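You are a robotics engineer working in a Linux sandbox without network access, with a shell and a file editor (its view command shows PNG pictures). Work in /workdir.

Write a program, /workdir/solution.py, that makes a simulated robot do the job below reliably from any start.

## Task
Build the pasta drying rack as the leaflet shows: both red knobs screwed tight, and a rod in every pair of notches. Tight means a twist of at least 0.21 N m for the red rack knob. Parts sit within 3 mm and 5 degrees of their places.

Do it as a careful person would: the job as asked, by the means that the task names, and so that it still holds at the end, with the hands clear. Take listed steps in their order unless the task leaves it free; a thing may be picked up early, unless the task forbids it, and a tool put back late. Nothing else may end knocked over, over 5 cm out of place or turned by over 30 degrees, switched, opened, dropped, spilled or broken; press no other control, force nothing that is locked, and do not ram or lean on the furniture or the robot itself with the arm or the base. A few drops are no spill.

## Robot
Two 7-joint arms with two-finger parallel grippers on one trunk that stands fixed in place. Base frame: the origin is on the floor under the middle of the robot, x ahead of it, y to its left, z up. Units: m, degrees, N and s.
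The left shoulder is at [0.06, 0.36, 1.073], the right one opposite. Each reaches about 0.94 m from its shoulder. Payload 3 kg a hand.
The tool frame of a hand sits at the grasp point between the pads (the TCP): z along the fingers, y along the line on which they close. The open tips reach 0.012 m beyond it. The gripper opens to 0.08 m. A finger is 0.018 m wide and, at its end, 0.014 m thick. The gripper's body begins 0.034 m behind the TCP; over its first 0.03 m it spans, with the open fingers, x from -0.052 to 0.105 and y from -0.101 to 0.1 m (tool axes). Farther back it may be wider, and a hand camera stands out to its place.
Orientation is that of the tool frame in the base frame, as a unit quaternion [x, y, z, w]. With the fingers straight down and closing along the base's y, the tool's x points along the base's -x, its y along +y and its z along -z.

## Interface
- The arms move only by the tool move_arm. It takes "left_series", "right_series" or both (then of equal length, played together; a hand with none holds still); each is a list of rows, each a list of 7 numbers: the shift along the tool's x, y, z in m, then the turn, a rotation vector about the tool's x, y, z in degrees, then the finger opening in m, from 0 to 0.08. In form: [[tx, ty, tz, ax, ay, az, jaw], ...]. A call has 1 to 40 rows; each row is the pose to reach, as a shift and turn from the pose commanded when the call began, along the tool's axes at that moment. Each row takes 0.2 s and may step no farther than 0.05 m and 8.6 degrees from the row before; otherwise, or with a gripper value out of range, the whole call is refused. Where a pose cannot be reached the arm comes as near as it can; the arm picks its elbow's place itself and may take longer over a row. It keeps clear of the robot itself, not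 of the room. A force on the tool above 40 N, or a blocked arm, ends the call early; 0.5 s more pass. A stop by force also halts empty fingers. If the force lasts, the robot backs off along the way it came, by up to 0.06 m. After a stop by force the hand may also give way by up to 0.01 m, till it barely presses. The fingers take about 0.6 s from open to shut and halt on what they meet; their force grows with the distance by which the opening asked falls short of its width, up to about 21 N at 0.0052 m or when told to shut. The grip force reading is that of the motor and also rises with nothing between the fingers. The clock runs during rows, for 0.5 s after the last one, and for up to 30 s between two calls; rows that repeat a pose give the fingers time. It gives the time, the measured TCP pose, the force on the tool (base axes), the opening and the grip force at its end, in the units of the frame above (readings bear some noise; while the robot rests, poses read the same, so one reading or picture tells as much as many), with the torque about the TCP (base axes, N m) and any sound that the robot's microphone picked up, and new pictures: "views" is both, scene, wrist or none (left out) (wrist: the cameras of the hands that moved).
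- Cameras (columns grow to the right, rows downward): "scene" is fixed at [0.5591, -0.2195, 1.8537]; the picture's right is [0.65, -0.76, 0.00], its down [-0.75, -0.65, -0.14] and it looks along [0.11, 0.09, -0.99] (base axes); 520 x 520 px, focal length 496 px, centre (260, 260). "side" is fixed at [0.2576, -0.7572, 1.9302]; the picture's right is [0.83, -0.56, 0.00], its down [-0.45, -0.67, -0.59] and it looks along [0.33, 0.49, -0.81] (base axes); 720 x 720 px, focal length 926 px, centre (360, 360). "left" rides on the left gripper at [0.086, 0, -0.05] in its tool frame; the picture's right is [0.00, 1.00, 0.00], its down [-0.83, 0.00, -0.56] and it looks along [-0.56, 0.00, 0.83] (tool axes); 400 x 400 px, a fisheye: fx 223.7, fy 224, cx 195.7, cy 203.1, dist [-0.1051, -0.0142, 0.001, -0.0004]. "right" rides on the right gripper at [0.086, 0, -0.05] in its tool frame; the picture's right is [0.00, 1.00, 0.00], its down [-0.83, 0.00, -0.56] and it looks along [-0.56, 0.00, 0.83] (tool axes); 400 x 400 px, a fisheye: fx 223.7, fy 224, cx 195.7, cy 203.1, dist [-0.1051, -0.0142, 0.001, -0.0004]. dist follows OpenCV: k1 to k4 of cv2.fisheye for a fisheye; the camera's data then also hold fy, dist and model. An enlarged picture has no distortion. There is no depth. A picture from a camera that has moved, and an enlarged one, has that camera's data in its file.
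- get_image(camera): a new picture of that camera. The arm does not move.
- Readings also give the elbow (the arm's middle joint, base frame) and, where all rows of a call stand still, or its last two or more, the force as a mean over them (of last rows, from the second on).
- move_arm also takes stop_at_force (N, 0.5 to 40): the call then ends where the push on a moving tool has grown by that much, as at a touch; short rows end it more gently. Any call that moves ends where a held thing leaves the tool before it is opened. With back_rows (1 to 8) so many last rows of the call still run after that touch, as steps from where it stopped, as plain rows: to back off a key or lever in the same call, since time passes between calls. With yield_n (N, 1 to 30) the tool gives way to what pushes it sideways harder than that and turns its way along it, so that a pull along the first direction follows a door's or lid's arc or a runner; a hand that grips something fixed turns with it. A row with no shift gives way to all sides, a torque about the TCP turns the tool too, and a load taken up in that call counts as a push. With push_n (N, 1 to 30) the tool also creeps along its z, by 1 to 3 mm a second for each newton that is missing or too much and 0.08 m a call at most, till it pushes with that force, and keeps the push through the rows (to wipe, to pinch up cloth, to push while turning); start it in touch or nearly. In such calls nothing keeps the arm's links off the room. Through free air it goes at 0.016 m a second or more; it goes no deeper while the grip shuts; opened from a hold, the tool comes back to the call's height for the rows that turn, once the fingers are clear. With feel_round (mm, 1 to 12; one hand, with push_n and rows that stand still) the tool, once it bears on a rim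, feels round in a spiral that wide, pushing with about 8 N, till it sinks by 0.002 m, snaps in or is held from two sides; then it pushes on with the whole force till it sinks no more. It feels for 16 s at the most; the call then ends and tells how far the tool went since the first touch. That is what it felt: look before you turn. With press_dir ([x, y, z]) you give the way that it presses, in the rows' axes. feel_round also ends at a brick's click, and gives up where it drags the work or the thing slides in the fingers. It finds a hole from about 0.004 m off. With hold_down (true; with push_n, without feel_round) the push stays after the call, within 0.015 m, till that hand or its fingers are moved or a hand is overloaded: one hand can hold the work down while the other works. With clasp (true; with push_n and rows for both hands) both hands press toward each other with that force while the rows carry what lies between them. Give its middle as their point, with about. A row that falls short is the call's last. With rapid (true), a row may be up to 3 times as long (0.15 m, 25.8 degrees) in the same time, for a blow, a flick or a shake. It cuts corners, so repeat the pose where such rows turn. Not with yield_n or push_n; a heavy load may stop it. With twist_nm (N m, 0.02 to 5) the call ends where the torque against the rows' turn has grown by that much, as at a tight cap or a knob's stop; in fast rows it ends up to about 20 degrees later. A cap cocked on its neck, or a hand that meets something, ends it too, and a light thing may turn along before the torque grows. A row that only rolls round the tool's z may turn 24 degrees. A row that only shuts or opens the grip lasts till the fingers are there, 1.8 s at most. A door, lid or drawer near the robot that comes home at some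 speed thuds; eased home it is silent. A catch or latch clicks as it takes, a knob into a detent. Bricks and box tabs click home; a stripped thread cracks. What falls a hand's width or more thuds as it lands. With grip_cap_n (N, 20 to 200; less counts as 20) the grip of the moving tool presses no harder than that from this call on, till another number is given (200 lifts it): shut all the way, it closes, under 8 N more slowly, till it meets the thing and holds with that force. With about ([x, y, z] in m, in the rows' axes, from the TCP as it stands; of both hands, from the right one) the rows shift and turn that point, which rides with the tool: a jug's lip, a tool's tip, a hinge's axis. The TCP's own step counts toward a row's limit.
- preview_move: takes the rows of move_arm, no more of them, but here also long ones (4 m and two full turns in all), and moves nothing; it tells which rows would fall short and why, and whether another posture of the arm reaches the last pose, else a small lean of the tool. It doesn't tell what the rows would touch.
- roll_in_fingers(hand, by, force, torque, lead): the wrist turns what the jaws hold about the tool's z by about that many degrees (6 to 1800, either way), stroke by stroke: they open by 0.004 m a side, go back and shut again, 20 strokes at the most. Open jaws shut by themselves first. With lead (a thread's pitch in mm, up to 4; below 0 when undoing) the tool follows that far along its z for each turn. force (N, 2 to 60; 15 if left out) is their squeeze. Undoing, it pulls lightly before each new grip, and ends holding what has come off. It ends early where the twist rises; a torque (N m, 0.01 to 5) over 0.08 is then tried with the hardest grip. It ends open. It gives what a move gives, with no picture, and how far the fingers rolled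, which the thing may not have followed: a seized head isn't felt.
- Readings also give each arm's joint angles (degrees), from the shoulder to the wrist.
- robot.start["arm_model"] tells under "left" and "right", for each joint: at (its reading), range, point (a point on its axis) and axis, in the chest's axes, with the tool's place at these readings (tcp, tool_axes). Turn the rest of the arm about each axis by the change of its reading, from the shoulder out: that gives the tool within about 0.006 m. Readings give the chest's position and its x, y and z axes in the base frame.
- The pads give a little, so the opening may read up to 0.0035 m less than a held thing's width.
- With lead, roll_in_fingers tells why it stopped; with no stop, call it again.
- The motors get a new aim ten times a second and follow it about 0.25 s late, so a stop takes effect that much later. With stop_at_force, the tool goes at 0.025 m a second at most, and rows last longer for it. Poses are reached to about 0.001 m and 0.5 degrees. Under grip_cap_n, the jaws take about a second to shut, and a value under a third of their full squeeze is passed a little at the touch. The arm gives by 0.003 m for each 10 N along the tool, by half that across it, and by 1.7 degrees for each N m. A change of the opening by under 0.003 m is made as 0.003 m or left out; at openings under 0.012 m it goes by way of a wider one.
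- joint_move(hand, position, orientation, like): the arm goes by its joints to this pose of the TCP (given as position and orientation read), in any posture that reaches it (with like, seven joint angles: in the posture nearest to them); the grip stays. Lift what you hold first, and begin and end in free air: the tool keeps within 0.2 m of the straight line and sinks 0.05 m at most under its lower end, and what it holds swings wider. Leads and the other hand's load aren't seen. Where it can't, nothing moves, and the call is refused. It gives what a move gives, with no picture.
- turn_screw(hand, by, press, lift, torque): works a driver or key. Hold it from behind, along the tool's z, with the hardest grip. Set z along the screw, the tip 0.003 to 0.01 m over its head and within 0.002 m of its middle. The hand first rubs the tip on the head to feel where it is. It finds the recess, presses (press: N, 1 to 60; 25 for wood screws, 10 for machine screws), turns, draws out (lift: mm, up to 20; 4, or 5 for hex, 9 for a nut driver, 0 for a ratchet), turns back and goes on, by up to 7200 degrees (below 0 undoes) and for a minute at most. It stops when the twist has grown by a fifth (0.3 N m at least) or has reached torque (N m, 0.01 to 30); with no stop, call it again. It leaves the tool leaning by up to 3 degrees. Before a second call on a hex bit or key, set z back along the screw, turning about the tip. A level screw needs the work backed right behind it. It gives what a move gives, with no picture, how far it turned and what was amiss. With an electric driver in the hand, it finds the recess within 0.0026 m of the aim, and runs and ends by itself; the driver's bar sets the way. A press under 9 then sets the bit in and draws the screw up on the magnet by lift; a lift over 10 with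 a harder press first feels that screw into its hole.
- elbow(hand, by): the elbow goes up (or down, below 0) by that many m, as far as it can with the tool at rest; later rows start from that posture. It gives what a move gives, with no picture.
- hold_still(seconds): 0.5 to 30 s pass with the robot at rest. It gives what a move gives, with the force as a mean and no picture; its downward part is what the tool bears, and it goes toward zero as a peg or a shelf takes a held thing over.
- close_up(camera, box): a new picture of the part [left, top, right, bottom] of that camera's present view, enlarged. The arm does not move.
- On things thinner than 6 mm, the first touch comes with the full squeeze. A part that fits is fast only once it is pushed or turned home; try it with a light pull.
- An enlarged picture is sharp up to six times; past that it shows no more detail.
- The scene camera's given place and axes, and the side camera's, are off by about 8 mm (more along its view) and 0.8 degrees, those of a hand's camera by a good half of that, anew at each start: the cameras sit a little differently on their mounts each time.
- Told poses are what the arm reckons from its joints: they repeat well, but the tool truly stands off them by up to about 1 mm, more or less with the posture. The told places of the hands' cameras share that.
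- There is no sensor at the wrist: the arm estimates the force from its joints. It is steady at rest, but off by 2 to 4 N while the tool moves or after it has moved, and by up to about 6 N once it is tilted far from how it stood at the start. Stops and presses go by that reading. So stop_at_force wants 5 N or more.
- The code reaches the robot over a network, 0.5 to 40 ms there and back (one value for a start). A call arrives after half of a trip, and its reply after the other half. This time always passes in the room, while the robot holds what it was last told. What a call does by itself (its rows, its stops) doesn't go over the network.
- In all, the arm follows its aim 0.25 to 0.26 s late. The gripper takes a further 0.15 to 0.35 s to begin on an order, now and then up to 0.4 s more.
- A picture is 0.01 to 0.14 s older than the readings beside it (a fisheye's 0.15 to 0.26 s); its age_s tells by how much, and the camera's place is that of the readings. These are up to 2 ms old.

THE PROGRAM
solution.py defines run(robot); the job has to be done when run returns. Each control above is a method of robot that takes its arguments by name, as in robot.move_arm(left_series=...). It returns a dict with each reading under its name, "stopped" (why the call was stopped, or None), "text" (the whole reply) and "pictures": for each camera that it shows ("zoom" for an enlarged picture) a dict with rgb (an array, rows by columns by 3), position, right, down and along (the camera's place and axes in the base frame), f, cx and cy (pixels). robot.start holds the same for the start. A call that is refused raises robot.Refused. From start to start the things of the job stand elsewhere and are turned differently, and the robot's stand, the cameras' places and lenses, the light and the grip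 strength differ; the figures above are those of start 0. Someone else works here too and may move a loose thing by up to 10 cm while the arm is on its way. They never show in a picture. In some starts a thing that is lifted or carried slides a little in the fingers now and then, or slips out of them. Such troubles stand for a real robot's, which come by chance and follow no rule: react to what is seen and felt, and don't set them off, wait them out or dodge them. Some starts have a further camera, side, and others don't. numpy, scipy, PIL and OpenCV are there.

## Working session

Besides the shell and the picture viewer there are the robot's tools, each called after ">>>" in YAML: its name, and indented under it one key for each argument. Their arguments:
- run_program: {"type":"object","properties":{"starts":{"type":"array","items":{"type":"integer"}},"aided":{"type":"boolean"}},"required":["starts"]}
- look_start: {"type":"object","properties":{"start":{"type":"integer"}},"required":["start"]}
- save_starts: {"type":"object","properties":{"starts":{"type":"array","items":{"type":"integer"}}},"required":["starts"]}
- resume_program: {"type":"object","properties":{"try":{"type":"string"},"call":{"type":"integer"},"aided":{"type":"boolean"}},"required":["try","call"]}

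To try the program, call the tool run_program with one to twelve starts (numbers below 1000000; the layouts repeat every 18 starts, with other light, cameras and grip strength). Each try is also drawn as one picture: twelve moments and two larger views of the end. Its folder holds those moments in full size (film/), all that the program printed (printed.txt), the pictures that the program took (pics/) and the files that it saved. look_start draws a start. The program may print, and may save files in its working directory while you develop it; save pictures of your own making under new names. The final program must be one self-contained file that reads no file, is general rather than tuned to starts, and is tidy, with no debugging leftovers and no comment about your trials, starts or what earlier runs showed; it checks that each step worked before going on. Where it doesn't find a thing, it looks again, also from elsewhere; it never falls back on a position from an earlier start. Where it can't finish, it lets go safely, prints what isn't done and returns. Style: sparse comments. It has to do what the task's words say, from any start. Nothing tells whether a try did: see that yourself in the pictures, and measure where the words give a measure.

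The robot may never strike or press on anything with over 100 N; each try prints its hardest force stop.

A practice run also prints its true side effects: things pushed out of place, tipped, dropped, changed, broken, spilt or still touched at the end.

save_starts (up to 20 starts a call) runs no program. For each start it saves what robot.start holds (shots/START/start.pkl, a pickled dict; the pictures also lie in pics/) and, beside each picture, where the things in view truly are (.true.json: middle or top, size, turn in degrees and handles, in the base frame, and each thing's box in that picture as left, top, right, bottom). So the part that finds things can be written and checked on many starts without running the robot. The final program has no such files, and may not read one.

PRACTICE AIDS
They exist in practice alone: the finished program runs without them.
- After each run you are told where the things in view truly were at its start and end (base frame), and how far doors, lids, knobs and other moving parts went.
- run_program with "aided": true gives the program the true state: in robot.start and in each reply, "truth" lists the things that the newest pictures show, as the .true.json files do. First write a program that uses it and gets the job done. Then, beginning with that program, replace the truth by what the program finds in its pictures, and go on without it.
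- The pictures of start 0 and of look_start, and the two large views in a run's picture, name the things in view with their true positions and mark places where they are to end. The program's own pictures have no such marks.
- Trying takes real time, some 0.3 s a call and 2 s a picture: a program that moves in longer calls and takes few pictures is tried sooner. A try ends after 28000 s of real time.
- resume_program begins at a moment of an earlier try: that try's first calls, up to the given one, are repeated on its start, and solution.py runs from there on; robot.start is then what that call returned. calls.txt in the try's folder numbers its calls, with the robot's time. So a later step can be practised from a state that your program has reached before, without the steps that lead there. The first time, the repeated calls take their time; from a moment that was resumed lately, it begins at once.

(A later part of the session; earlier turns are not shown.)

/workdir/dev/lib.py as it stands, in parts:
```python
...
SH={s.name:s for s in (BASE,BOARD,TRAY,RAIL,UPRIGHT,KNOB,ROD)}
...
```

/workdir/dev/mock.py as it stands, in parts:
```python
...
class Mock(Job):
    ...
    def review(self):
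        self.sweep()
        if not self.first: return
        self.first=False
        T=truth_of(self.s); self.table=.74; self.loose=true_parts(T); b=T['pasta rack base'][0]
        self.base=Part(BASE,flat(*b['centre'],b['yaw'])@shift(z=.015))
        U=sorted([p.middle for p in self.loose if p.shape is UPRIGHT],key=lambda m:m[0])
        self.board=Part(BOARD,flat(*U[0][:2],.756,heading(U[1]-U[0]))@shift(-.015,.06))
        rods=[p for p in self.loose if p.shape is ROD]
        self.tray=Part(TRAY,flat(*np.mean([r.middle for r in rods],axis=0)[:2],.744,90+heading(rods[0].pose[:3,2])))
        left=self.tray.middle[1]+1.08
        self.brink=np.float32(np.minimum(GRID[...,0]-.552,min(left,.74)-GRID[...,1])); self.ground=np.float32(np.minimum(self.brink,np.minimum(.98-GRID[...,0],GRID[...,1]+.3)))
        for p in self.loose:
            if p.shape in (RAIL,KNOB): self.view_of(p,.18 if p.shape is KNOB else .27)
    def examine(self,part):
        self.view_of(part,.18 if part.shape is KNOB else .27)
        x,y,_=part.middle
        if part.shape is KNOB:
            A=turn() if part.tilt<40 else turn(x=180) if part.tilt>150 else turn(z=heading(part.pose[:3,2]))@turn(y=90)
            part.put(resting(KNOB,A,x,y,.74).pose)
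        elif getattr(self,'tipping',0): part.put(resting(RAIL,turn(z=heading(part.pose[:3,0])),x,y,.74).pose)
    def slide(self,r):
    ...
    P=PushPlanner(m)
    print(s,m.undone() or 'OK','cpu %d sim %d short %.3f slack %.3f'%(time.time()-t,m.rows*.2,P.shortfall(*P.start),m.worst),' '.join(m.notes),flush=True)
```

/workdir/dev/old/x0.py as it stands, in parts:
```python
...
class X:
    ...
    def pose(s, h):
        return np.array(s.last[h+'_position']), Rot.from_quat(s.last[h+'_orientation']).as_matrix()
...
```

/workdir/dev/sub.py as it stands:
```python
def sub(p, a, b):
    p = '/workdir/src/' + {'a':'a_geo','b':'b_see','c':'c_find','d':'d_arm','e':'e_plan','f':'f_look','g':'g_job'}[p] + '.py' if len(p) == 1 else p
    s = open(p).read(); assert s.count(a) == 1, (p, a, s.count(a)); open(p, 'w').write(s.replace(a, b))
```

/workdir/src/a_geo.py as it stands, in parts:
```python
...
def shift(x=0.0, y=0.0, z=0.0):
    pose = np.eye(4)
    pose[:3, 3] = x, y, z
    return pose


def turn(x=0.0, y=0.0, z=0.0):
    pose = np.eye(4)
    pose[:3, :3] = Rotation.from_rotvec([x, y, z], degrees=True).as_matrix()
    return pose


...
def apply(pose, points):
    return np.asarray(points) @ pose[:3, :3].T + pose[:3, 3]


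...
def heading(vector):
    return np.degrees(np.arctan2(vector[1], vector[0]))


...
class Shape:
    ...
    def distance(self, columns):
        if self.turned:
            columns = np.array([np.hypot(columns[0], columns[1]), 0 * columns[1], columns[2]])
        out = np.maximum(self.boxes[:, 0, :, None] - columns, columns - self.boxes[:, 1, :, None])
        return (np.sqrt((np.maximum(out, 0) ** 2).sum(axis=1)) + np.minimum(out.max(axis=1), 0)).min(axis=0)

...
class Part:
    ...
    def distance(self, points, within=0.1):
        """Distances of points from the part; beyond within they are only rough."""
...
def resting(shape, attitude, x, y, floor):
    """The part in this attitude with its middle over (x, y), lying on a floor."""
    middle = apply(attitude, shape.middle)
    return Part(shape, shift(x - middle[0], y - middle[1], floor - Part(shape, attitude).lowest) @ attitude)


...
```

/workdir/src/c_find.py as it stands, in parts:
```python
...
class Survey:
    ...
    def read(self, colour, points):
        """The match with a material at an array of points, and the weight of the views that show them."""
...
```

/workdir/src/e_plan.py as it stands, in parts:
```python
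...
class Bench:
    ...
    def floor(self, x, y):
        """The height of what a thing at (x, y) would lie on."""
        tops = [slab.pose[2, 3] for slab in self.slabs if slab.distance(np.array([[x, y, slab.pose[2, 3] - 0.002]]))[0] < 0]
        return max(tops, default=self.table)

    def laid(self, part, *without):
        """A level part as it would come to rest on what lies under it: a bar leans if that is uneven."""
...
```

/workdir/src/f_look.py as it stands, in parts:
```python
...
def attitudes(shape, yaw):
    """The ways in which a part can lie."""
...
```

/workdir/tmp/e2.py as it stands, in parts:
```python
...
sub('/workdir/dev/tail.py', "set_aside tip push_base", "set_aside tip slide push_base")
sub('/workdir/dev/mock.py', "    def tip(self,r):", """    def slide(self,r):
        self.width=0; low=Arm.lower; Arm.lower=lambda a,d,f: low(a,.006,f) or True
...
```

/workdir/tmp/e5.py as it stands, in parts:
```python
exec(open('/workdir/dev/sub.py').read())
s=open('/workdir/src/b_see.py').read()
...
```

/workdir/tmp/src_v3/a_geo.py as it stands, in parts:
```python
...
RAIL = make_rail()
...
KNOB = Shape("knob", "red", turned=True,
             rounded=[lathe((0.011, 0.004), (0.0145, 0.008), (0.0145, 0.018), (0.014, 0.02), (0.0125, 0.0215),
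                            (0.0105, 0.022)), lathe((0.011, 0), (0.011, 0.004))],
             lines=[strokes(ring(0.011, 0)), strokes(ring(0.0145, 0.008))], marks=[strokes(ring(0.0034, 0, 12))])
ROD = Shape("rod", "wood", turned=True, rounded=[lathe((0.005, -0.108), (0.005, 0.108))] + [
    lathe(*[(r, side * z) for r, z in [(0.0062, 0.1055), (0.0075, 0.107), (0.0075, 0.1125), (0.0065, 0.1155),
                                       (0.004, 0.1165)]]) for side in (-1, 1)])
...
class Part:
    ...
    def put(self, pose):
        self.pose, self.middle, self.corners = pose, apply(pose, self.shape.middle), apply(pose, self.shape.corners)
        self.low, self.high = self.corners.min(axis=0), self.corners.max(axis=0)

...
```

```bash
cd /workdir; python - <<'E'
exec(open('/workdir/dev/sub.py').read())
sub('/workdir/dev/mock.py','''        for p in self.loose:
            if p.shape in (RAIL,KNOB): self''','''        if os.environ.get('LIE'):
            shape=SH[os.environ['LIE']]; rng=np.random.default_rng(self.s+int(os.environ.get('SEED',0))); self.loose.remove(next(p for p in self.loose if p.shape is shape))
            while True:
                x,y,yaw=rng.uniform((.62,.05,0),(.85,.52,360)) if shape is not ROD else rng.uniform((.62,-.35,0),(.85,.1,360))
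                A=attitudes(shape,yaw); p=self.laid(resting(shape,A[rng.integers(len(A))],x,y,self.floor(x,y)))
                if min(t.distance(apply(p.pose,shape.cover)).min() for t in self.loose if t.standing)>.002: break
            self.loose.append(p); self.notes.append('LIE(%.2f,%.2f,%.3f yaw%d tilt%d)'%(*p.middle,yaw,p.tilt))
        for p in self.loose:
            if p.shape in (RAIL,KNOB): self''')
sub('/workdir/dev/mock.py','''        elif getattr(self,'tipping',0): part.put(resting(RAIL,turn(z=heading(part.pose[:3,0])),x,y,.74).pose)''','''        elif getattr(self,'tipping',0): part.put(resting(RAIL,turn(z=heading(part.pose[:3,0]))@turn(x=90*(part.tilt>135)),x,y,.74).pose)
        elif self.floor(x,y)==.74: part.put(shift(z=.74-part.lowest)@part.pose)''')
sub('/workdir/dev/mock.py',"""' '.join(m.notes),flush""","""' '.join(n for n in m.notes if not os.environ.get('LIE') or n[:3] in ('LIE','sli','tip',os.environ['LIE'][:3])),flush""")
E
(LIE=upright N=32 timeout 500 python dev/mock.py "[0,2,4,6,8,10,12,14,16]" > tmp/o1.txt 2>&1 & LIE=upright N=32 timeout 500 python dev/mock.py "[1,3,5,7,9,11,13,15,17]" > tmp/o2.txt 2>&1; wait); cat tmp/o1.txt tmp/o2.txt | uniq -c | cut -c5-300
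```

```text
  1 0 ['1 x upright not in place', '2 x rail not in place', '2 x knob not in place', '8 x rod not in place'] cpu 14 sim 524 short 0.000 slack 0.025 LIE(0.77,0.18,0.778 yaw14 tilt95) uprL20>20 uprL6>0@0.72,0.53 uprL0>0@0.72,0.53 uprL0>0@0.72,0.53 uprL0>0@0.72,0.53 uprL0>0@0.72,0.53 uprL0>0@0.72,0
  1 2 ['1 x upright not in place', '2 x rail not in place', '2 x knob not in place', '8 x rod not in place'] cpu 18 sim 531 short 0.000 slack 0.011 LIE(0.68,0.19,0.780 yaw293 tilt86) uprL20>20 uprL3>0@0.74,0.51 uprL0>0@0.74,0.51 uprL0>0@0.74,0.51 uprL0>0@0.74,0.51 uprL0>0@0.74,0.51 uprL0>0@0.74,
  1 4 OK cpu 7 sim 442 short 0.000 slack 0.015 LIE(0.76,0.23,0.779 yaw288 tilt83) uprL20>20 uprL7>0@0.77,0.56 uprL0>0@0.72,0.65 uprL44>44
  1 6 ['1 x upright not in place', '2 x rail not in place', '2 x knob not in place', '8 x rod not in place'] cpu 13 sim 502 short 0.000 slack 0.019 LIE(0.74,0.21,0.781 yaw132 tilt89) uprL20>20 uprL0>0@0.80,0.61 uprL0>0@0.77,0.60 uprL0>0@0.77,0.60 uprL0>0@0.77,0.60 uprL0>0@0.77,0.60 uprL0>0@0.77,
  1 8 OK cpu 6 sim 426 short 0.000 slack 0.015 LIE(0.70,0.51,0.762 yaw114 tilt83) uprL38>44 uprL20>20 slide
 12 setback: no upright can be taken
  1 10 ['1 x upright not in place', '2 x rail not in place', '2 x knob not in place', '8 x rod not in place'] cpu 15 sim 469 short 0.000 slack 0.014 LIE(0.84,0.15,0.763 yaw298 tilt83) uprL20>20
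  1 12 OK cpu 16 sim 469 short 0.000 slack 0.019 LIE(0.68,0.49,0.786 yaw68 tilt79) uprL34>44 uprL20>20
  1 14 OK cpu 13 sim 446 short 0.000 slack 0.016 LIE(0.81,0.22,0.775 yaw252 tilt99) uprL20>20 uprL9>0@0.67,0.56 uprL44>44
  1 16 OK cpu 12 sim 484 short 0.000 slack 0.015 LIE(0.75,0.25,0.774 yaw33 tilt86) uprL41>44 uprL20>20
  1 1 OK cpu 7 sim 414 short 0.000 slack 0.021 LIE(0.74,0.50,0.785 yaw51 tilt89) uprL20>20 uprL45>44
  1 3 OK cpu 39 sim 644 short 0.017 slack 0.011 LIE(0.64,0.16,0.751 yaw288 tilt89) uprL20>20 uprL0>0@0.70,0.29 uprL45>44
  1 5 ['1 x upright not in place', '2 x rail not in place', '2 x knob not in place', '8 x rod not in place'] cpu 9 sim 512 short 0.000 slack 0.045 LIE(0.81,0.43,0.785 yaw185 tilt89) tip uprL20>20 uprL0>0@0.74,0.68 uprL0>0@0.74,0.68 uprL0>0@0.74,0.68 uprL0>0@0.74,0.68 uprL0>0@0.74,0.68 uprL0>0@0.
  1 7 OK cpu 8 sim 472 short 0.000 slack 0.011 LIE(0.76,0.47,0.779 yaw279 tilt94) tip uprL20>20 uprL4>0@0.72,0.53 uprL44>44
  1 9 ['1 x upright not in place', '2 x rail not in place', '2 x knob not in place', '8 x rod not in place'] cpu 14 sim 527 short 0.000 slack 0.014 LIE(0.82,0.18,0.763 yaw217 tilt83) uprL20>20 uprL7>0@0.72,0.56 uprL0>0@0.72,0.56 uprL0>0@0.72,0.56 uprL0>0@0.72,0.56 uprL0>0@0.72,0.56 uprL0>0@0.72,
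  1 11 OK cpu 4 sim 392 short 0.000 slack 0.006 LIE(0.65,0.28,0.761 yaw216 tilt84) uprL20>20 uprL39>44
  1 13 OK cpu 12 sim 463 short 0.000 slack 0.012 LIE(0.82,0.45,0.785 yaw291 tilt89) uprL45>44 uprL20>20
  1 15 OK cpu 7 sim 461 short 0.000 slack 0.016 LIE(0.78,0.43,0.785 yaw123 tilt89) uprL20>20 uprL0>0@0.74,0.58 uprL45>44
 12 setback: no upright can be taken
  1 17 ['1 x upright not in place', '2 x rail not in place', '2 x knob not in place', '8 x rod not in place'] cpu 4 sim 373 short 0.000 slack 0.030 LIE(0.81,0.13,0.781 yaw200 tilt89) uprL20>20
```

```bash
cd /workdir; wc -l src/*; grep -n "^def \|^class \|^    def " src/e_plan.py src/f_look.py src/g_job.py
```

```text
   326 src/a_geo.py
   200 src/b_see.py
   189 src/c_find.py
   202 src/d_arm.py
   366 src/e_plan.py
   309 src/f_look.py
   496 src/g_job.py
  2088 total
src/e_plan.py:11:def holds(part, middle_only=False):
src/e_plan.py:42:def landing(knob):
src/e_plan.py:47:class Bench:
src/e_plan.py:50:    def __init__(self, robot):
src/e_plan.py:56:    def call(self, name, **arguments):
src/e_plan.py:66:    def slabs(self):
src/e_plan.py:70:    def rack(self):
src/e_plan.py:73:    def things(self, *without):
src/e_plan.py:76:    def floor(self, x, y):
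src/e_plan.py:81:    def laid(self, part, *without):
src/e_plan.py:93:    def screens(self, part):
src/e_plan.py:99:    def room(self, points, things, radii=0.0):
src/e_plan.py:106:    def strain(self, arm, tool, opening, things, between=None):
src/e_plan.py:124:    def choose(self, part, options, goals, arms, things=None):
src/e_plan.py:149:    def arms_for(self, part):
src/e_plan.py:152:    def plan_mounting(self, part, place):
src/e_plan.py:163:    def free_spots(self, arm, part, things):
src/e_plan.py:175:    def set_downs(self, arm, shape, grasp, tool, spots, things):
src/e_plan.py:196:    def plan_set_down(self, part):
src/e_plan.py:205:    def headroom(self, arm, tool, things):
src/e_plan.py:209:    def route(self, arm, goal):
src/e_plan.py:232:    def travel(self, arm, goal):
src/e_plan.py:242:    def viewpoint(self, arm, part, distance, leans=(0, -17, -34), earlier=()):
src/e_plan.py:264:def push_ways():
src/e_plan.py:277:class PushPlanner:
src/e_plan.py:284:    def __init__(self, bench):
src/e_plan.py:289:    def distances(self, height):
src/e_plan.py:297:    def at(plan, spots):
src/e_plan.py:302:    def rim(self, middle, way):
src/e_plan.py:305:    def shortfall(self, middle, way, spare=0.0):
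src/e_plan.py:315:    def successors(self, middle, way):
src/e_plan.py:337:    def first_pushes(self):
src/e_plan.py:360:    def motion(self, push, length):
src/f_look.py:10:def attitudes(shape, yaw):
src/f_look.py:19:def clashes(part, others):
src/f_look.py:26:class Lookout(Bench):
src/f_look.py:27:    def __init__(self, robot):
src/f_look.py:31:    def sweep(self):
src/f_look.py:43:    def find_slab(self, survey, shape, known=None, screens=(), rise=0.0005):
src/f_look.py:62:    def views_round_base(self, arm):
src/f_look.py:72:    def calibrate(self, arm, views, sweep, rise):
src/f_look.py:79:    def feel_height(self):
src/f_look.py:100:    def review(self):
src/f_look.py:132:    def missing(self, shape):
src/f_look.py:135:    def ways_to_lie(self, shape, x, y, yaw, floor, *without):
src/f_look.py:140:    def guesses(self, shape, survey, thorough):
src/f_look.py:159:    def find_parts(self, survey, hints, spread):
src/f_look.py:164:    def find(self, shape, survey, hints, spread):
src/f_look.py:185:    def stored(self, part):
src/f_look.py:192:    def view_of(self, part, distance, leans=(0, -17, -34), arm=None, earlier=()):
src/f_look.py:199:    def sure(self, shape):
src/f_look.py:203:    def identify(self, part, views):
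src/f_look.py:217:    def examine(self, part):
src/f_look.py:231:    def forget(self, part):
src/f_look.py:235:    def confirm(self, arm, part):
src/f_look.py:247:    def measure_base(self, arm, way):
src/f_look.py:256:    def rack_view(self, arm):
src/f_look.py:269:    def sight(self, place, views, spread=(0.003, 0.003, 0.0005, 0.5, 0.5, 2), least=0.55):
src/f_look.py:275:    def notches(self, place):
src/f_look.py:280:    def in_notches(self, place, views):
src/f_look.py:286:    def inspect_rack(self):
src/g_job.py:11:class Job(Lookout):
src/g_job.py:12:    def __init__(self, robot):
src/g_job.py:16:    def take(self, arm, part, hold):
src/g_job.py:37:    def check_load(self, arm, views, spread):
src/g_job.py:45:    def check_target(self, arm, part, views, spread, frame=None):
src/g_job.py:52:    def carry(self, arm, pose):
src/g_job.py:63:    def release(self, arm, opening=None):
src/g_job.py:71:    def insert(self, arm, goal, entry, pitch):
src/g_job.py:85:    def set_upright(self, arm, place, goal):
src/g_job.py:95:    def below(self, place, shape):
src/g_job.py:98:    def set_rail(self, arm, place, goal):
src/g_job.py:113:    def find_stud(self, arm, place, view):
src/g_job.py:121:    def set_knob(self, arm, place, goal):
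src/g_job.py:131:    def turn_knob(self, arm, axis, angle, step, press=0.0, **options):
src/g_job.py:138:    def regrip_knob(self, arm, axis):
src/g_job.py:150:    def screw(self, arm, place, axis, idle):
src/g_job.py:172:    def check_knob(self, arm, place):
src/g_job.py:186:    def tighten(self, place):
src/g_job.py:202:    def square(self, place):
src/g_job.py:229:    def measure_rails(self, arm):
src/g_job.py:236:    def set_rod(self, arm, place, goal):
src/g_job.py:252:    def mount(self, place):
src/g_job.py:269:    def put_down(self, arm, pose):
src/g_job.py:279:    def set_aside(self, part):
src/g_job.py:289:    def follow(self, part):
src/g_job.py:295:    def slide(self, part):
src/g_job.py:328:    def tip(self, rail):
src/g_job.py:356:    def pushing_hands(self, spot):
src/g_job.py:368:    def plan_push(self, planner):
src/g_job.py:386:    def push_base(self):
src/g_job.py:404:    def crowded(self, part):
src/g_job.py:414:    def advance(self):
src/g_job.py:444:    def let_go(self):
src/g_job.py:461:    def park(self):
src/g_job.py:465:    def undone(self):
src/g_job.py:470:    def build(self):
src/g_job.py:488:def run(robot):
```

```bash
cd /workdir; cat src/e_plan.py
```

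```text
# ---------------------------------------------------------------- planning

HOVER = 0.07
OPENING = {UPRIGHT: 0.036, RAIL: 0.036, KNOB: 0.039, ROD: 0.015}
FITTINGS = {UPRIGHT: [turn(z=spin) for spin in range(0, 360, 90)],
            RAIL: [turn(z=spin) for spin in (0, 180)],
            KNOB: [turn(z=spin) for spin in range(0, 360, 15)],
            ROD: [turn(x=flip) @ turn(z=spin) for flip in (0, 180) for spin in np.arange(0, 360, 7.5)]}


def holds(part, middle_only=False):
    """Ways to take a part, as (effort, tool pose)."""
    if part.shape is UPRIGHT:
        for spin, lean in itertools.product(range(0, 360, 90), (20, 10, 30, 0, 45)):
            hand = hand_pose((-0.006 * (lean > 40), 0, 0.146), 0, lean)
            yield abs(lean - 20) / 20, squared(part).pose @ turn(z=spin) @ hand
        for spin, lean, along, rise in itertools.product((0, 180), (0, -15, -30), (0, -0.03, 0.03), (0.004, 0.009, 0.014)):
            if not middle_only and not part.standing:
                yield abs(lean) / 25 + 15 * abs(along) + 100 * rise, level(part) @ hand_pose((along, 0, rise), spin, lean)
    elif part.shape is RAIL:
        frame = level(part)
        top = apply(inverse(frame), part.corners)[:, 2].max()
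        spots = [0.0] if middle_only else [0.0, -0.043, 0.043]
        for spin, lean, along, rise in itertools.product((0, 180), (8, 0, -12, -25), spots, (-0.001, 0.002, 0.005)):
            yield (abs(lean - 8) / 25 + 25 * abs(along) + 200 * (rise + 0.001),
                   frame @ hand_pose((along, 0, top + rise), spin, lean))
    elif part.shape is ROD:
        for spin, lean, along, roll in itertools.product((0, 180), (0, -12), (-0.03, 0, 0.035), np.arange(-3, 4) * 7.5):
            yield (abs(lean) / 15 + 20 * (along + 0.03) + abs(roll) / 40,
                   level(part) @ turn(z=spin) @ turn(x=roll) @ hand_pose((along, 0, 0.005), 0, lean))
    else:
        lying = 45 < part.tilt < 135
        yaws = heading(part.pose[:3, 2]) + np.arange(0, 360, 90) if lying else np.arange(0, 360, 15)
        leans = [0] if middle_only else [0, 25, -25, -47]
        for yaw, lean, height in itertools.product(yaws, leans, (0.017, 0.021, 0.025, 0.03)):
            point = [*apply(part.pose, (0, 0, 0.013))[:2], part.lowest + height + 0.0005 * bool(lean)]
            hold = hand_pose(point, yaw, lean)
            if height < 0.03 or abs(hold[:3, 1] @ part.pose[:3, 2]) > 0.9 and not lean:
                yield abs(lean) / 100 + 200 * (height - 0.017), hold


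def landing(knob):
    """The effort still to come when a knob is let go in this attitude."""
    return knob.tilt / 50 if knob.tilt < 25 else 3 if 75 < knob.tilt < 112 else 6 if knob.tilt > 170 else np.inf


class Bench:
    """The robot and what it knows about the table."""

    def __init__(self, robot):
        self.robot, self.readings = robot, robot.start
        self.arms = self.left, self.right = Arm(self, "left"), Arm(self, "right")
        self.table = self.base = self.board = self.tray = self.ground = self.brink = None
        self.loose, self.filled, self.snags, self.doubt = [], [], [], 0

    def call(self, name, **arguments):
        try:
            reply = getattr(self.robot, name)(**arguments)
        except self.robot.Refused as refusal:
            raise Setback(f"{name} was refused: {refusal}") from None
        if "left_position" in reply:
            self.readings = reply
        return reply

    @property
    def slabs(self):
        return [slab for slab in (self.base, self.board, self.tray) if slab]

    @property
    def rack(self):
        return [place.on(self.base) for place in self.filled]

    def things(self, *without):
        return [thing for thing in self.slabs + self.rack + self.loose if thing not in without]

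    def floor(self, x, y):
        """The height of what a thing at (x, y) would lie on."""
        tops = [slab.pose[2, 3] for slab in self.slabs if slab.distance(np.array([[x, y, slab.pose[2, 3] - 0.002]]))[0] < 0]
        return max(tops, default=self.table)

    def laid(self, part, *without):
        """A level part as it would come to rest on what lies under it: a bar leans if that is uneven."""
        frame = shift(*part.middle) if part.shape is KNOB else level(part)
        half = apply(inverse(frame), part.corners).max(axis=0) - 0.004 * (part.shape is KNOB)
        under = [apply(inverse(frame) @ thing.pose, thing.shape.cover) for thing in self.things(*without) if not thing.standing]
        under = np.vstack(under + [[(end * half[0], 0, self.table - part.middle[2]) for end in (-1, 1)]])
        under = under[(np.abs(under[:, :2]) <= half[:2]).all(axis=1) & (under[:, 2] < 0.045)]
        pitches = np.zeros(1) if part.shape is KNOB else np.arange(-30, 30.1, 0.5)
        heights = (under[:, 2] + np.outer(np.tan(np.radians(pitches)), under[:, 0])).max(axis=1)
        rise = heights.min() + part.middle[2] - part.lowest
        return Part(part.shape, frame @ shift(z=rise) @ turn(y=pitches[heights.argmin()]) @ inverse(frame) @ part.pose)

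    def screens(self, part):
        """What may hide a part; the slabs are sunk a little, to spare the edges that lie on them."""
        sunk = [Part(slab.shape, shift(z=-0.002) @ slab.pose) for slab in self.slabs if slab.shape is not part.shape]
        return sunk + [thing for thing in self.rack + self.loose
                       if thing.shape is not part.shape or np.linalg.norm(thing.middle - part.middle) > 0.012]

    def room(self, points, things, radii=0.0):
        """The least distance of points from the table and from things, up to 0.025 m."""
        low, high = points.min(axis=0) - np.max(radii) - 0.025, points.max(axis=0) + np.max(radii) + 0.025
        near = [thing for thing in things if (thing.low < high).all() and (thing.high > low).all()]
        gaps = [points[:, 2] - (self.table or 0.0)] + [thing.distance(points, radii + 0.025) for thing in near]
        return min(0.025, (np.min(gaps, axis=0) - radii).min())

    def strain(self, arm, tool, opening, things, between=None):
        """How cramped it is to work at this pose and leave it again; between is the part between the fingers."""
        if slant(tool) > 49 or not arm.reaches(tool, 0.01):
            return np.inf
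        poses = [tool, tool @ shift(z=-HOVER / 3), tool @ shift(z=-HOVER), shift(z=0.04) @ tool]
        slack, cost = min(map(arm.slack, poses)), 0.0
        if slack < 0.004:
            return np.inf
        fingers = 2 * len(FINGER_POINTS)
        for pose in poses:
            body = arm.body(pose, opening)
            tips, hand = self.room(body[:fingers], things), self.room(body[fingers:], things, BODY_RADII[fingers:])
            own = self.room(body[fingers:], [between], BODY_RADII[fingers:]) if between else np.inf
            if tips < 0 or min(hand, own) < 0.002:
                return np.inf
            cost = max(cost, 3 * max(0, 1 - tips / 0.004) ** 2 + 3 * max(0, 1 - min(hand, own + 0.01) / 0.015) ** 2)
        return cost + 2 * max(0, 1 - slack / 0.025) ** 2 + (arm.winding(tool) / 180) ** 4 + self.doubt * RANDOM.random()

    def choose(self, part, options, goals, arms, things=None):
        """The easiest (arm, tool pose at the part, pose to bring it to), or None.

        goals(arm, grasp) lists (effort, pose of the part) by rising effort.
        """
        things, opening = self.things(part) if things is None else things, OPENING[part.shape]
        picks = [(effort + 3 * rank + self.strain(arm, hold, opening, things, part), arm, hold)
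                 for effort, hold in options for rank, arm in enumerate(arms)
                 if not any(apart(hold, snag) < 0.015 and abs(hold[:3, 1] @ snag[:3, 1]) > 0.95 for snag in self.snags)]
        best, choice, known = np.inf, None, {}
        for cost, arm, hold in sorted(picks, key=lambda pick: pick[0]):
            if cost >= best:
                break
            grasp = inverse(hold) @ squared(part).pose
            for effort, pose in goals(arm, grasp):
                if cost + effort >= best:
                    break
                tool = pose @ inverse(grasp)
                key = arm.side, (tool.round(3) + 0.0).tobytes()
                if key not in known:
                    known[key] = self.strain(arm, tool, opening, things, Part(part.shape, pose))
                if cost + effort + known[key] < best:
                    best, choice = cost + effort + known[key], (arm, hold, pose)
        return choice

    def arms_for(self, part):
        return sorted(self.arms, key=lambda arm: np.linalg.norm(part.middle - arm.shoulder))

    def plan_mounting(self, part, place):
        seat = place.on(self.base).pose
        drops = (0.001, 0.003, 0.005) if part.shape is ROD else (0.0,)

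        def goals(arm, grasp):
            poses = [(slant(seat @ fitting @ inverse(grasp)), seat @ fitting) for fitting in FITTINGS[part.shape]]
            return sorted((((tilt / 45) ** 2 + 200 * drop, shift(z=drop) @ pose) for tilt, pose in poses for drop in drops
                           if tilt < 49), key=lambda goal: goal[0])

        return self.choose(part, holds(part, middle_only=True), goals, self.arms_for(part))

    def free_spots(self, arm, part, things):
        """Bare spots on the table as (effort, x, y), well away from the rack and handy for the part's usual arm."""
        usual = self.right if part.shape is ROD else self.left
        spots = GRID[::12, ::12][self.ground[::12, ::12] > 0.035]
        points = np.c_[spots, np.full(len(spots), self.table + 0.008)]
        free = np.min([thing.distance(points) for thing in things] + [read_plan(self.ground, points)], axis=0)
        ranges = [np.linalg.norm(spots - one.shoulder[:2], axis=1) for one in (arm, usual)]
        effort = (25 * (0.075 - free).clip(0) + 10 * (np.abs(ranges[1] - 0.67) - 0.04).clip(0)
                  + 5 * (0.35 - np.linalg.norm(spots - self.base.middle[:2], axis=1)).clip(0))
        order = [i for i in np.argsort(effort) if free[i] > 0.035 and ranges[0][i] < 0.8]
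        return [(effort[i], *spots[i]) for i in order[:30]]

    def set_downs(self, arm, shape, grasp, tool, spots, things):
        """Ways to set a part down on one of these spots, as (effort, pose) by rising effort; a knob may be turned over."""
        attitudes = []
        for change in (0, -25, 25, -47, 47, -72, 72) if shape is KNOB else (0,):
            hand = tool @ turn(y=change) if shape is KNOB else evened(tool @ grasp) @ tool
            part = Part(shape, hand @ grasp)
            effort = landing(part) if shape is KNOB else 0
            if slant(hand) < 49 and effort < np.inf:
                sunk = part.lowest - arm.body(hand, OPENING[shape])[:, 2].min()
                for pose in (turn(z=yaw) @ part.pose for yaw in range(0, 360, 20)):
                    facing_away = 1 + pose[0, 2] if shape in (KNOB, UPRIGHT) and part.tilt > 45 else 0
                    attitudes.append((effort + facing_away, pose, max(0, sunk + 0.002)))
        for (effort, attitude, rise), (extra, x, y) in sorted(itertools.product(attitudes, spots),
                                                              key=lambda pair: pair[0][0] + pair[1][0]):
            part = resting(shape, attitude, x, y, self.table + rise)
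            if arm.reaches(part.pose @ inverse(grasp), 0.02):
                points = apply(part.pose, shape.cover)
                if read_plan(self.ground, points).min() > 0.015 and min(
                        thing.distance(points).min() for thing in things) > (0.035 if shape is RAIL else 0.02):
                    yield effort + extra, part.pose

    def plan_set_down(self, part):
        things = self.things(part) + [place.on(self.base) for place in PLACES if place not in self.filled]
        spots = {arm: self.free_spots(arm, part, things) for arm in self.arms}

        def goals(arm, grasp):
            return self.set_downs(arm, part.shape, grasp, squared(part).pose @ inverse(grasp), spots[arm], things)

        return self.choose(part, holds(part), goals, self.arms_for(part))

    def headroom(self, arm, tool, things):
        room = self.room(arm.body(tool, arm.opening or arm.gap), things, BODY_RADII)
        return min(room, self.room(apply(tool @ arm.grasp, arm.load.cover), things)) if arm.load else room

    def route(self, arm, goal):
        """Poses that lead to goal over or round whatever is in the way."""
        start, things = arm.tool, self.things()
        ends = [(pose, self.headroom(arm, pose, things) - 0.002) for pose in (start, goal)]

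        def passable(row, margin):
            wanted = min(margin, *(room + 0.15 * np.hypot(*(row - pose)[:2, 3]) for pose, room in ends))
            return arm.slack(row) > min(0.003, arm.slack(start)) and self.headroom(arm, row, things) > wanted

        low = min(start[2, 3], goal[2, 3])
        detours = sorted(itertools.product(np.arange(0, 0.43, 0.035), (0, 0.08, 0.2), (0, 0.06, -0.06)),
                         key=lambda detour: np.abs(detour) @ (1, 1, 4))
        for margin, (rise, inward, sideways) in itertools.product((0.02, 0.008, 0.003), detours):
            one, other = (shift(y=sideways * (pose[2, 3] == low)) @ pose for pose in (start, goal))
            first, last = (shift(z=max(0, low + rise - pose[2, 3])) @ pose for pose in (one, other))
            vias = [arm.drawn_in(first), arm.drawn_in(first, inward), arm.drawn_in(last, inward), arm.drawn_in(last)]
            poses = [start, one, *vias, other, goal] if rise or inward or sideways else [start, goal]
            poses = [pose for before, pose in itertools.pairwise(poses) if not np.allclose(before, pose)] or [goal]
            rows = arm.path([start, *poses], 0.015, 6)
            if all(passable(rows[i], margin) for i in RANDOM.permutation(len(rows))):
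                return poses
        raise Setback(f"no clear way for the {arm.side} hand")

    def travel(self, arm, goal):
        """Goes to goal, with the other hand parked."""
        for other in self.arms:
            if other is not arm and apart(other.tool, other.home) > 0.02:
                other.move(*self.route(other, other.home), step=0.04)
        if abs(arm.reading("joint angles")[2]) > 50 and not arm.load:
            arm.move(*self.route(arm, arm.home), step=0.04)
            arm.unwind()
        arm.move(*self.route(arm, goal), step=0.04)

    def viewpoint(self, arm, part, distance, leans=(0, -17, -34), earlier=()):
        """A tool pose from which the camera has a good view of a part, unlike the earlier views."""
        things, now = self.things(part), arm.coordinates(arm.tool)
        points = apply(part.pose, part.shape.points[::max(1, len(part.shape.points) // 40)])
        best, choice = np.inf, None
        for more, (rank, lean), yaw in itertools.product((0, 0.07, 0.14), enumerate(leans), range(0, 360, 30)):
            tool = arm.vantage(part.middle, distance + more, yaw, lean)
            cost = 0.4 * rank + 10 * more + abs(arm.coordinates(tool)[6] - now[6]) / 250 + self.doubt * RANDOM.random()
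            eye = (tool @ arm.mount)[:3, 3]
            for view in earlier:
                swing = np.cross(unit(view.eye - part.middle), unit(eye - part.middle))
                swing = np.linalg.norm(swing) if part.shape is KNOB else abs(swing @ level(part)[:3, 0])
                cost += 8 * max(0, 0.55 - swing)
            if cost < best and arm.reaches(tool, 0.015) and self.headroom(arm, tool, self.things()) > 0.022:
                cost += 6 * np.any([thing.hides(eye, points) for thing in things], axis=0).mean()
                if cost < best:
                    best, choice = cost, tool
        if choice is None:
            raise Setback(f"no view of the {part.shape.name}")
        return choice


def push_ways():
    """Two-finger pushes in the base's frame, as complex numbers: hand's spot, inward normal, shifts, turns."""
    ways, lengths = [], 0.015 * np.arange(1, 11)
    for normal in (1, -1, 1j, -1j):
        depth, spots = (0.12, [(0, -0.02), (0, 0), (0, 0.02)]) if normal.real else (
            0.07, [(-0.05, -0.07), (-0.025, -0.035), (0, 0), (0.025, 0.035), (0.05, 0.07)])
        for (along, lever), force in itertools.product(spots, np.exp(1j * np.radians([-20, 0, 20]))):
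            rate = -(depth * force.imag + lever * force.real) / 0.018 + 1e-6
            turns = np.exp(1j * rate * lengths)
            ways.append((normal * (1j * along - depth), normal, normal * force * (turns - 1) / (1j * rate), turns))
    return map(np.array, zip(*ways))


class PushPlanner:
    """Finds pushes that bring the rack's base to where both hands can work on it."""

    SPOTS, NORMALS, SHIFTS, TURNS = push_ways()
    RIM = np.array([complex(x, y) for x, y, _ in skin((-0.118, -0.068, 0), (0.118, 0.068, 0), 0.035)
                    if abs(x) > 0.11 or abs(y) > 0.06])

    def __init__(self, bench):
        self.left, self.right = (complex(*arm.shoulder[:2]) for arm in bench.arms)
        self.bench, self.brink, self.low, self.tall = bench, bench.brink, None, None
        self.start = complex(*bench.base.pose[:2, 3]), complex(*bench.base.pose[:2, 0])

    def distances(self, height):
        """For each cell, the distance of the nearest thing from a point at this height or above."""
        points = np.c_[GRID.reshape(-1, 2), np.full(GRID.size // 2, self.bench.table + height)]
        gaps = [thing.distance(np.c_[points[:, :2], points[:, 2].clip(thing.middle[2])], 0.12)
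                for thing in self.bench.slabs[1:] + self.bench.loose]
        return np.min(gaps, axis=0).reshape(GRID.shape[:2])

    @staticmethod
    def at(plan, spots):
        spots = (spots - complex(*GRID[0, 0])) / CELL
        return plan[np.rint(spots.real).astype(int).clip(0, plan.shape[0] - 1),
                    np.rint(spots.imag).astype(int).clip(0, plan.shape[1] - 1)]

    def rim(self, middle, way):
        return middle[..., None] + way[..., None] * self.RIM

    def shortfall(self, middle, way, spare=0.0):
        """By how much holes or rods lie out of reach, or the base stands over the table's edge."""
        middle, way = np.asarray(middle), np.asarray(way)
        total = (spare - 0.008 - self.at(self.brink, self.rim(middle, way)).min(axis=-1)).clip(0)
        for side in (-1, 1):
            rod = middle + side * NOTCH_X[-1] * 1j * way - self.right
            total = total + (np.abs(middle + side * HOLE_X * way - self.left) - 0.78 + spare).clip(0)
            total = total + (np.abs(rod) - 0.8 - 0.095 * np.abs((rod / way).imag) / np.abs(rod) + spare).clip(0)
        return total

    def successors(self, middle, way):
        """All states one push away, of shape (states, ways, lengths), and which of them are safe to get to."""
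        before, was = middle[:, None, None], way[:, None, None]
        middles = np.concatenate([np.broadcast_to(before, (len(middle), len(self.SPOTS), 1)), before + was * self.SHIFTS], 2)
        ways = was * np.c_[np.ones(len(self.SPOTS)), self.TURNS]
        normal = ways * self.NORMALS[:, None]
        hand = middles + ways * self.SPOTS[:, None] - 0.012 * normal
        safe = np.ones(middles.shape, bool)
        for plan, wanted in (self.low, 0.012), (self.brink, -0.025):
            gaps = self.at(plan, self.rim(middles, ways)).min(axis=3)
            safe &= gaps > np.minimum(wanted, gaps[..., :1] - 0.002)
        for plan, along, wanted in [(self.low, 0.047, 0.02), (self.tall, 0.07, 0.055)]:
            for side in (-1, 1):
                safe &= self.at(plan, hand + side * along * 1j * normal) > wanted
        reached = []
        for shoulder in self.left, self.right:
            way = (hand - shoulder) / normal
            gain = np.hypot(0.055 * way.real, 0.02 * way.imag) / np.abs(way)
            reached.append(np.logical_and.accumulate(np.abs(way) < 0.79 + gain, axis=2))
        safe = np.logical_and.accumulate(safe, axis=2) & np.any(reached, axis=0)
        return middles[..., 1:], ways[..., 1:], safe[..., 1:]

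    def first_pushes(self):
        """Pushes to begin with, as (way, length), the most promising first."""
        self.low, self.tall = self.distances(0.003), self.distances(0.12)
        middle, way = (np.array([value]) for value in self.start)
        effort, first, worth = np.zeros(1), None, {}
        for _ in range(7):
            middles, ways, safe = self.successors(middle, way)
            state, push, length = np.nonzero(safe)
            middle, way, effort = middles[safe], ways[safe], effort[state] + 1 + 0.05 * length
            first = np.c_[push, length] if first is None else first[state]
            lacking = self.shortfall(middle, way, 0.008)
            score = effort + 300 * lacking
            order = np.argsort(score)
            for index in order[:300]:
                worth[tuple(first[index])] = min(score[index], worth.get(tuple(first[index]), np.inf))
            if not len(order) or lacking[order[0]] == 0:
                break
            cells = np.c_[middle.real / 0.012, middle.imag / 0.02, np.angle(way) / 0.1].round()[order]
            keep = order[np.sort(np.unique(cells, axis=0, return_index=True)[1])[:500]]
            middle, way, effort, first = middle[keep], way[keep], effort[keep], first[keep]
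        staying = 300 * self.shortfall(*self.start, 0.008)
        return [push for push in sorted(worth, key=worth.get) if worth[push] < staying]

    def motion(self, push, length):
        """The spot to push at (x points inward) and the base's poses on the way, in the base's frame."""
        spot = flat(self.SPOTS[push].real, self.SPOTS[push].imag, 0, np.angle(self.NORMALS[push], deg=True))
        steps = zip(self.SHIFTS[push, :length + 1], self.TURNS[push])
        return spot, [flat(step.real, step.imag, 0, np.angle(way, deg=True)) for step, way in steps]
```

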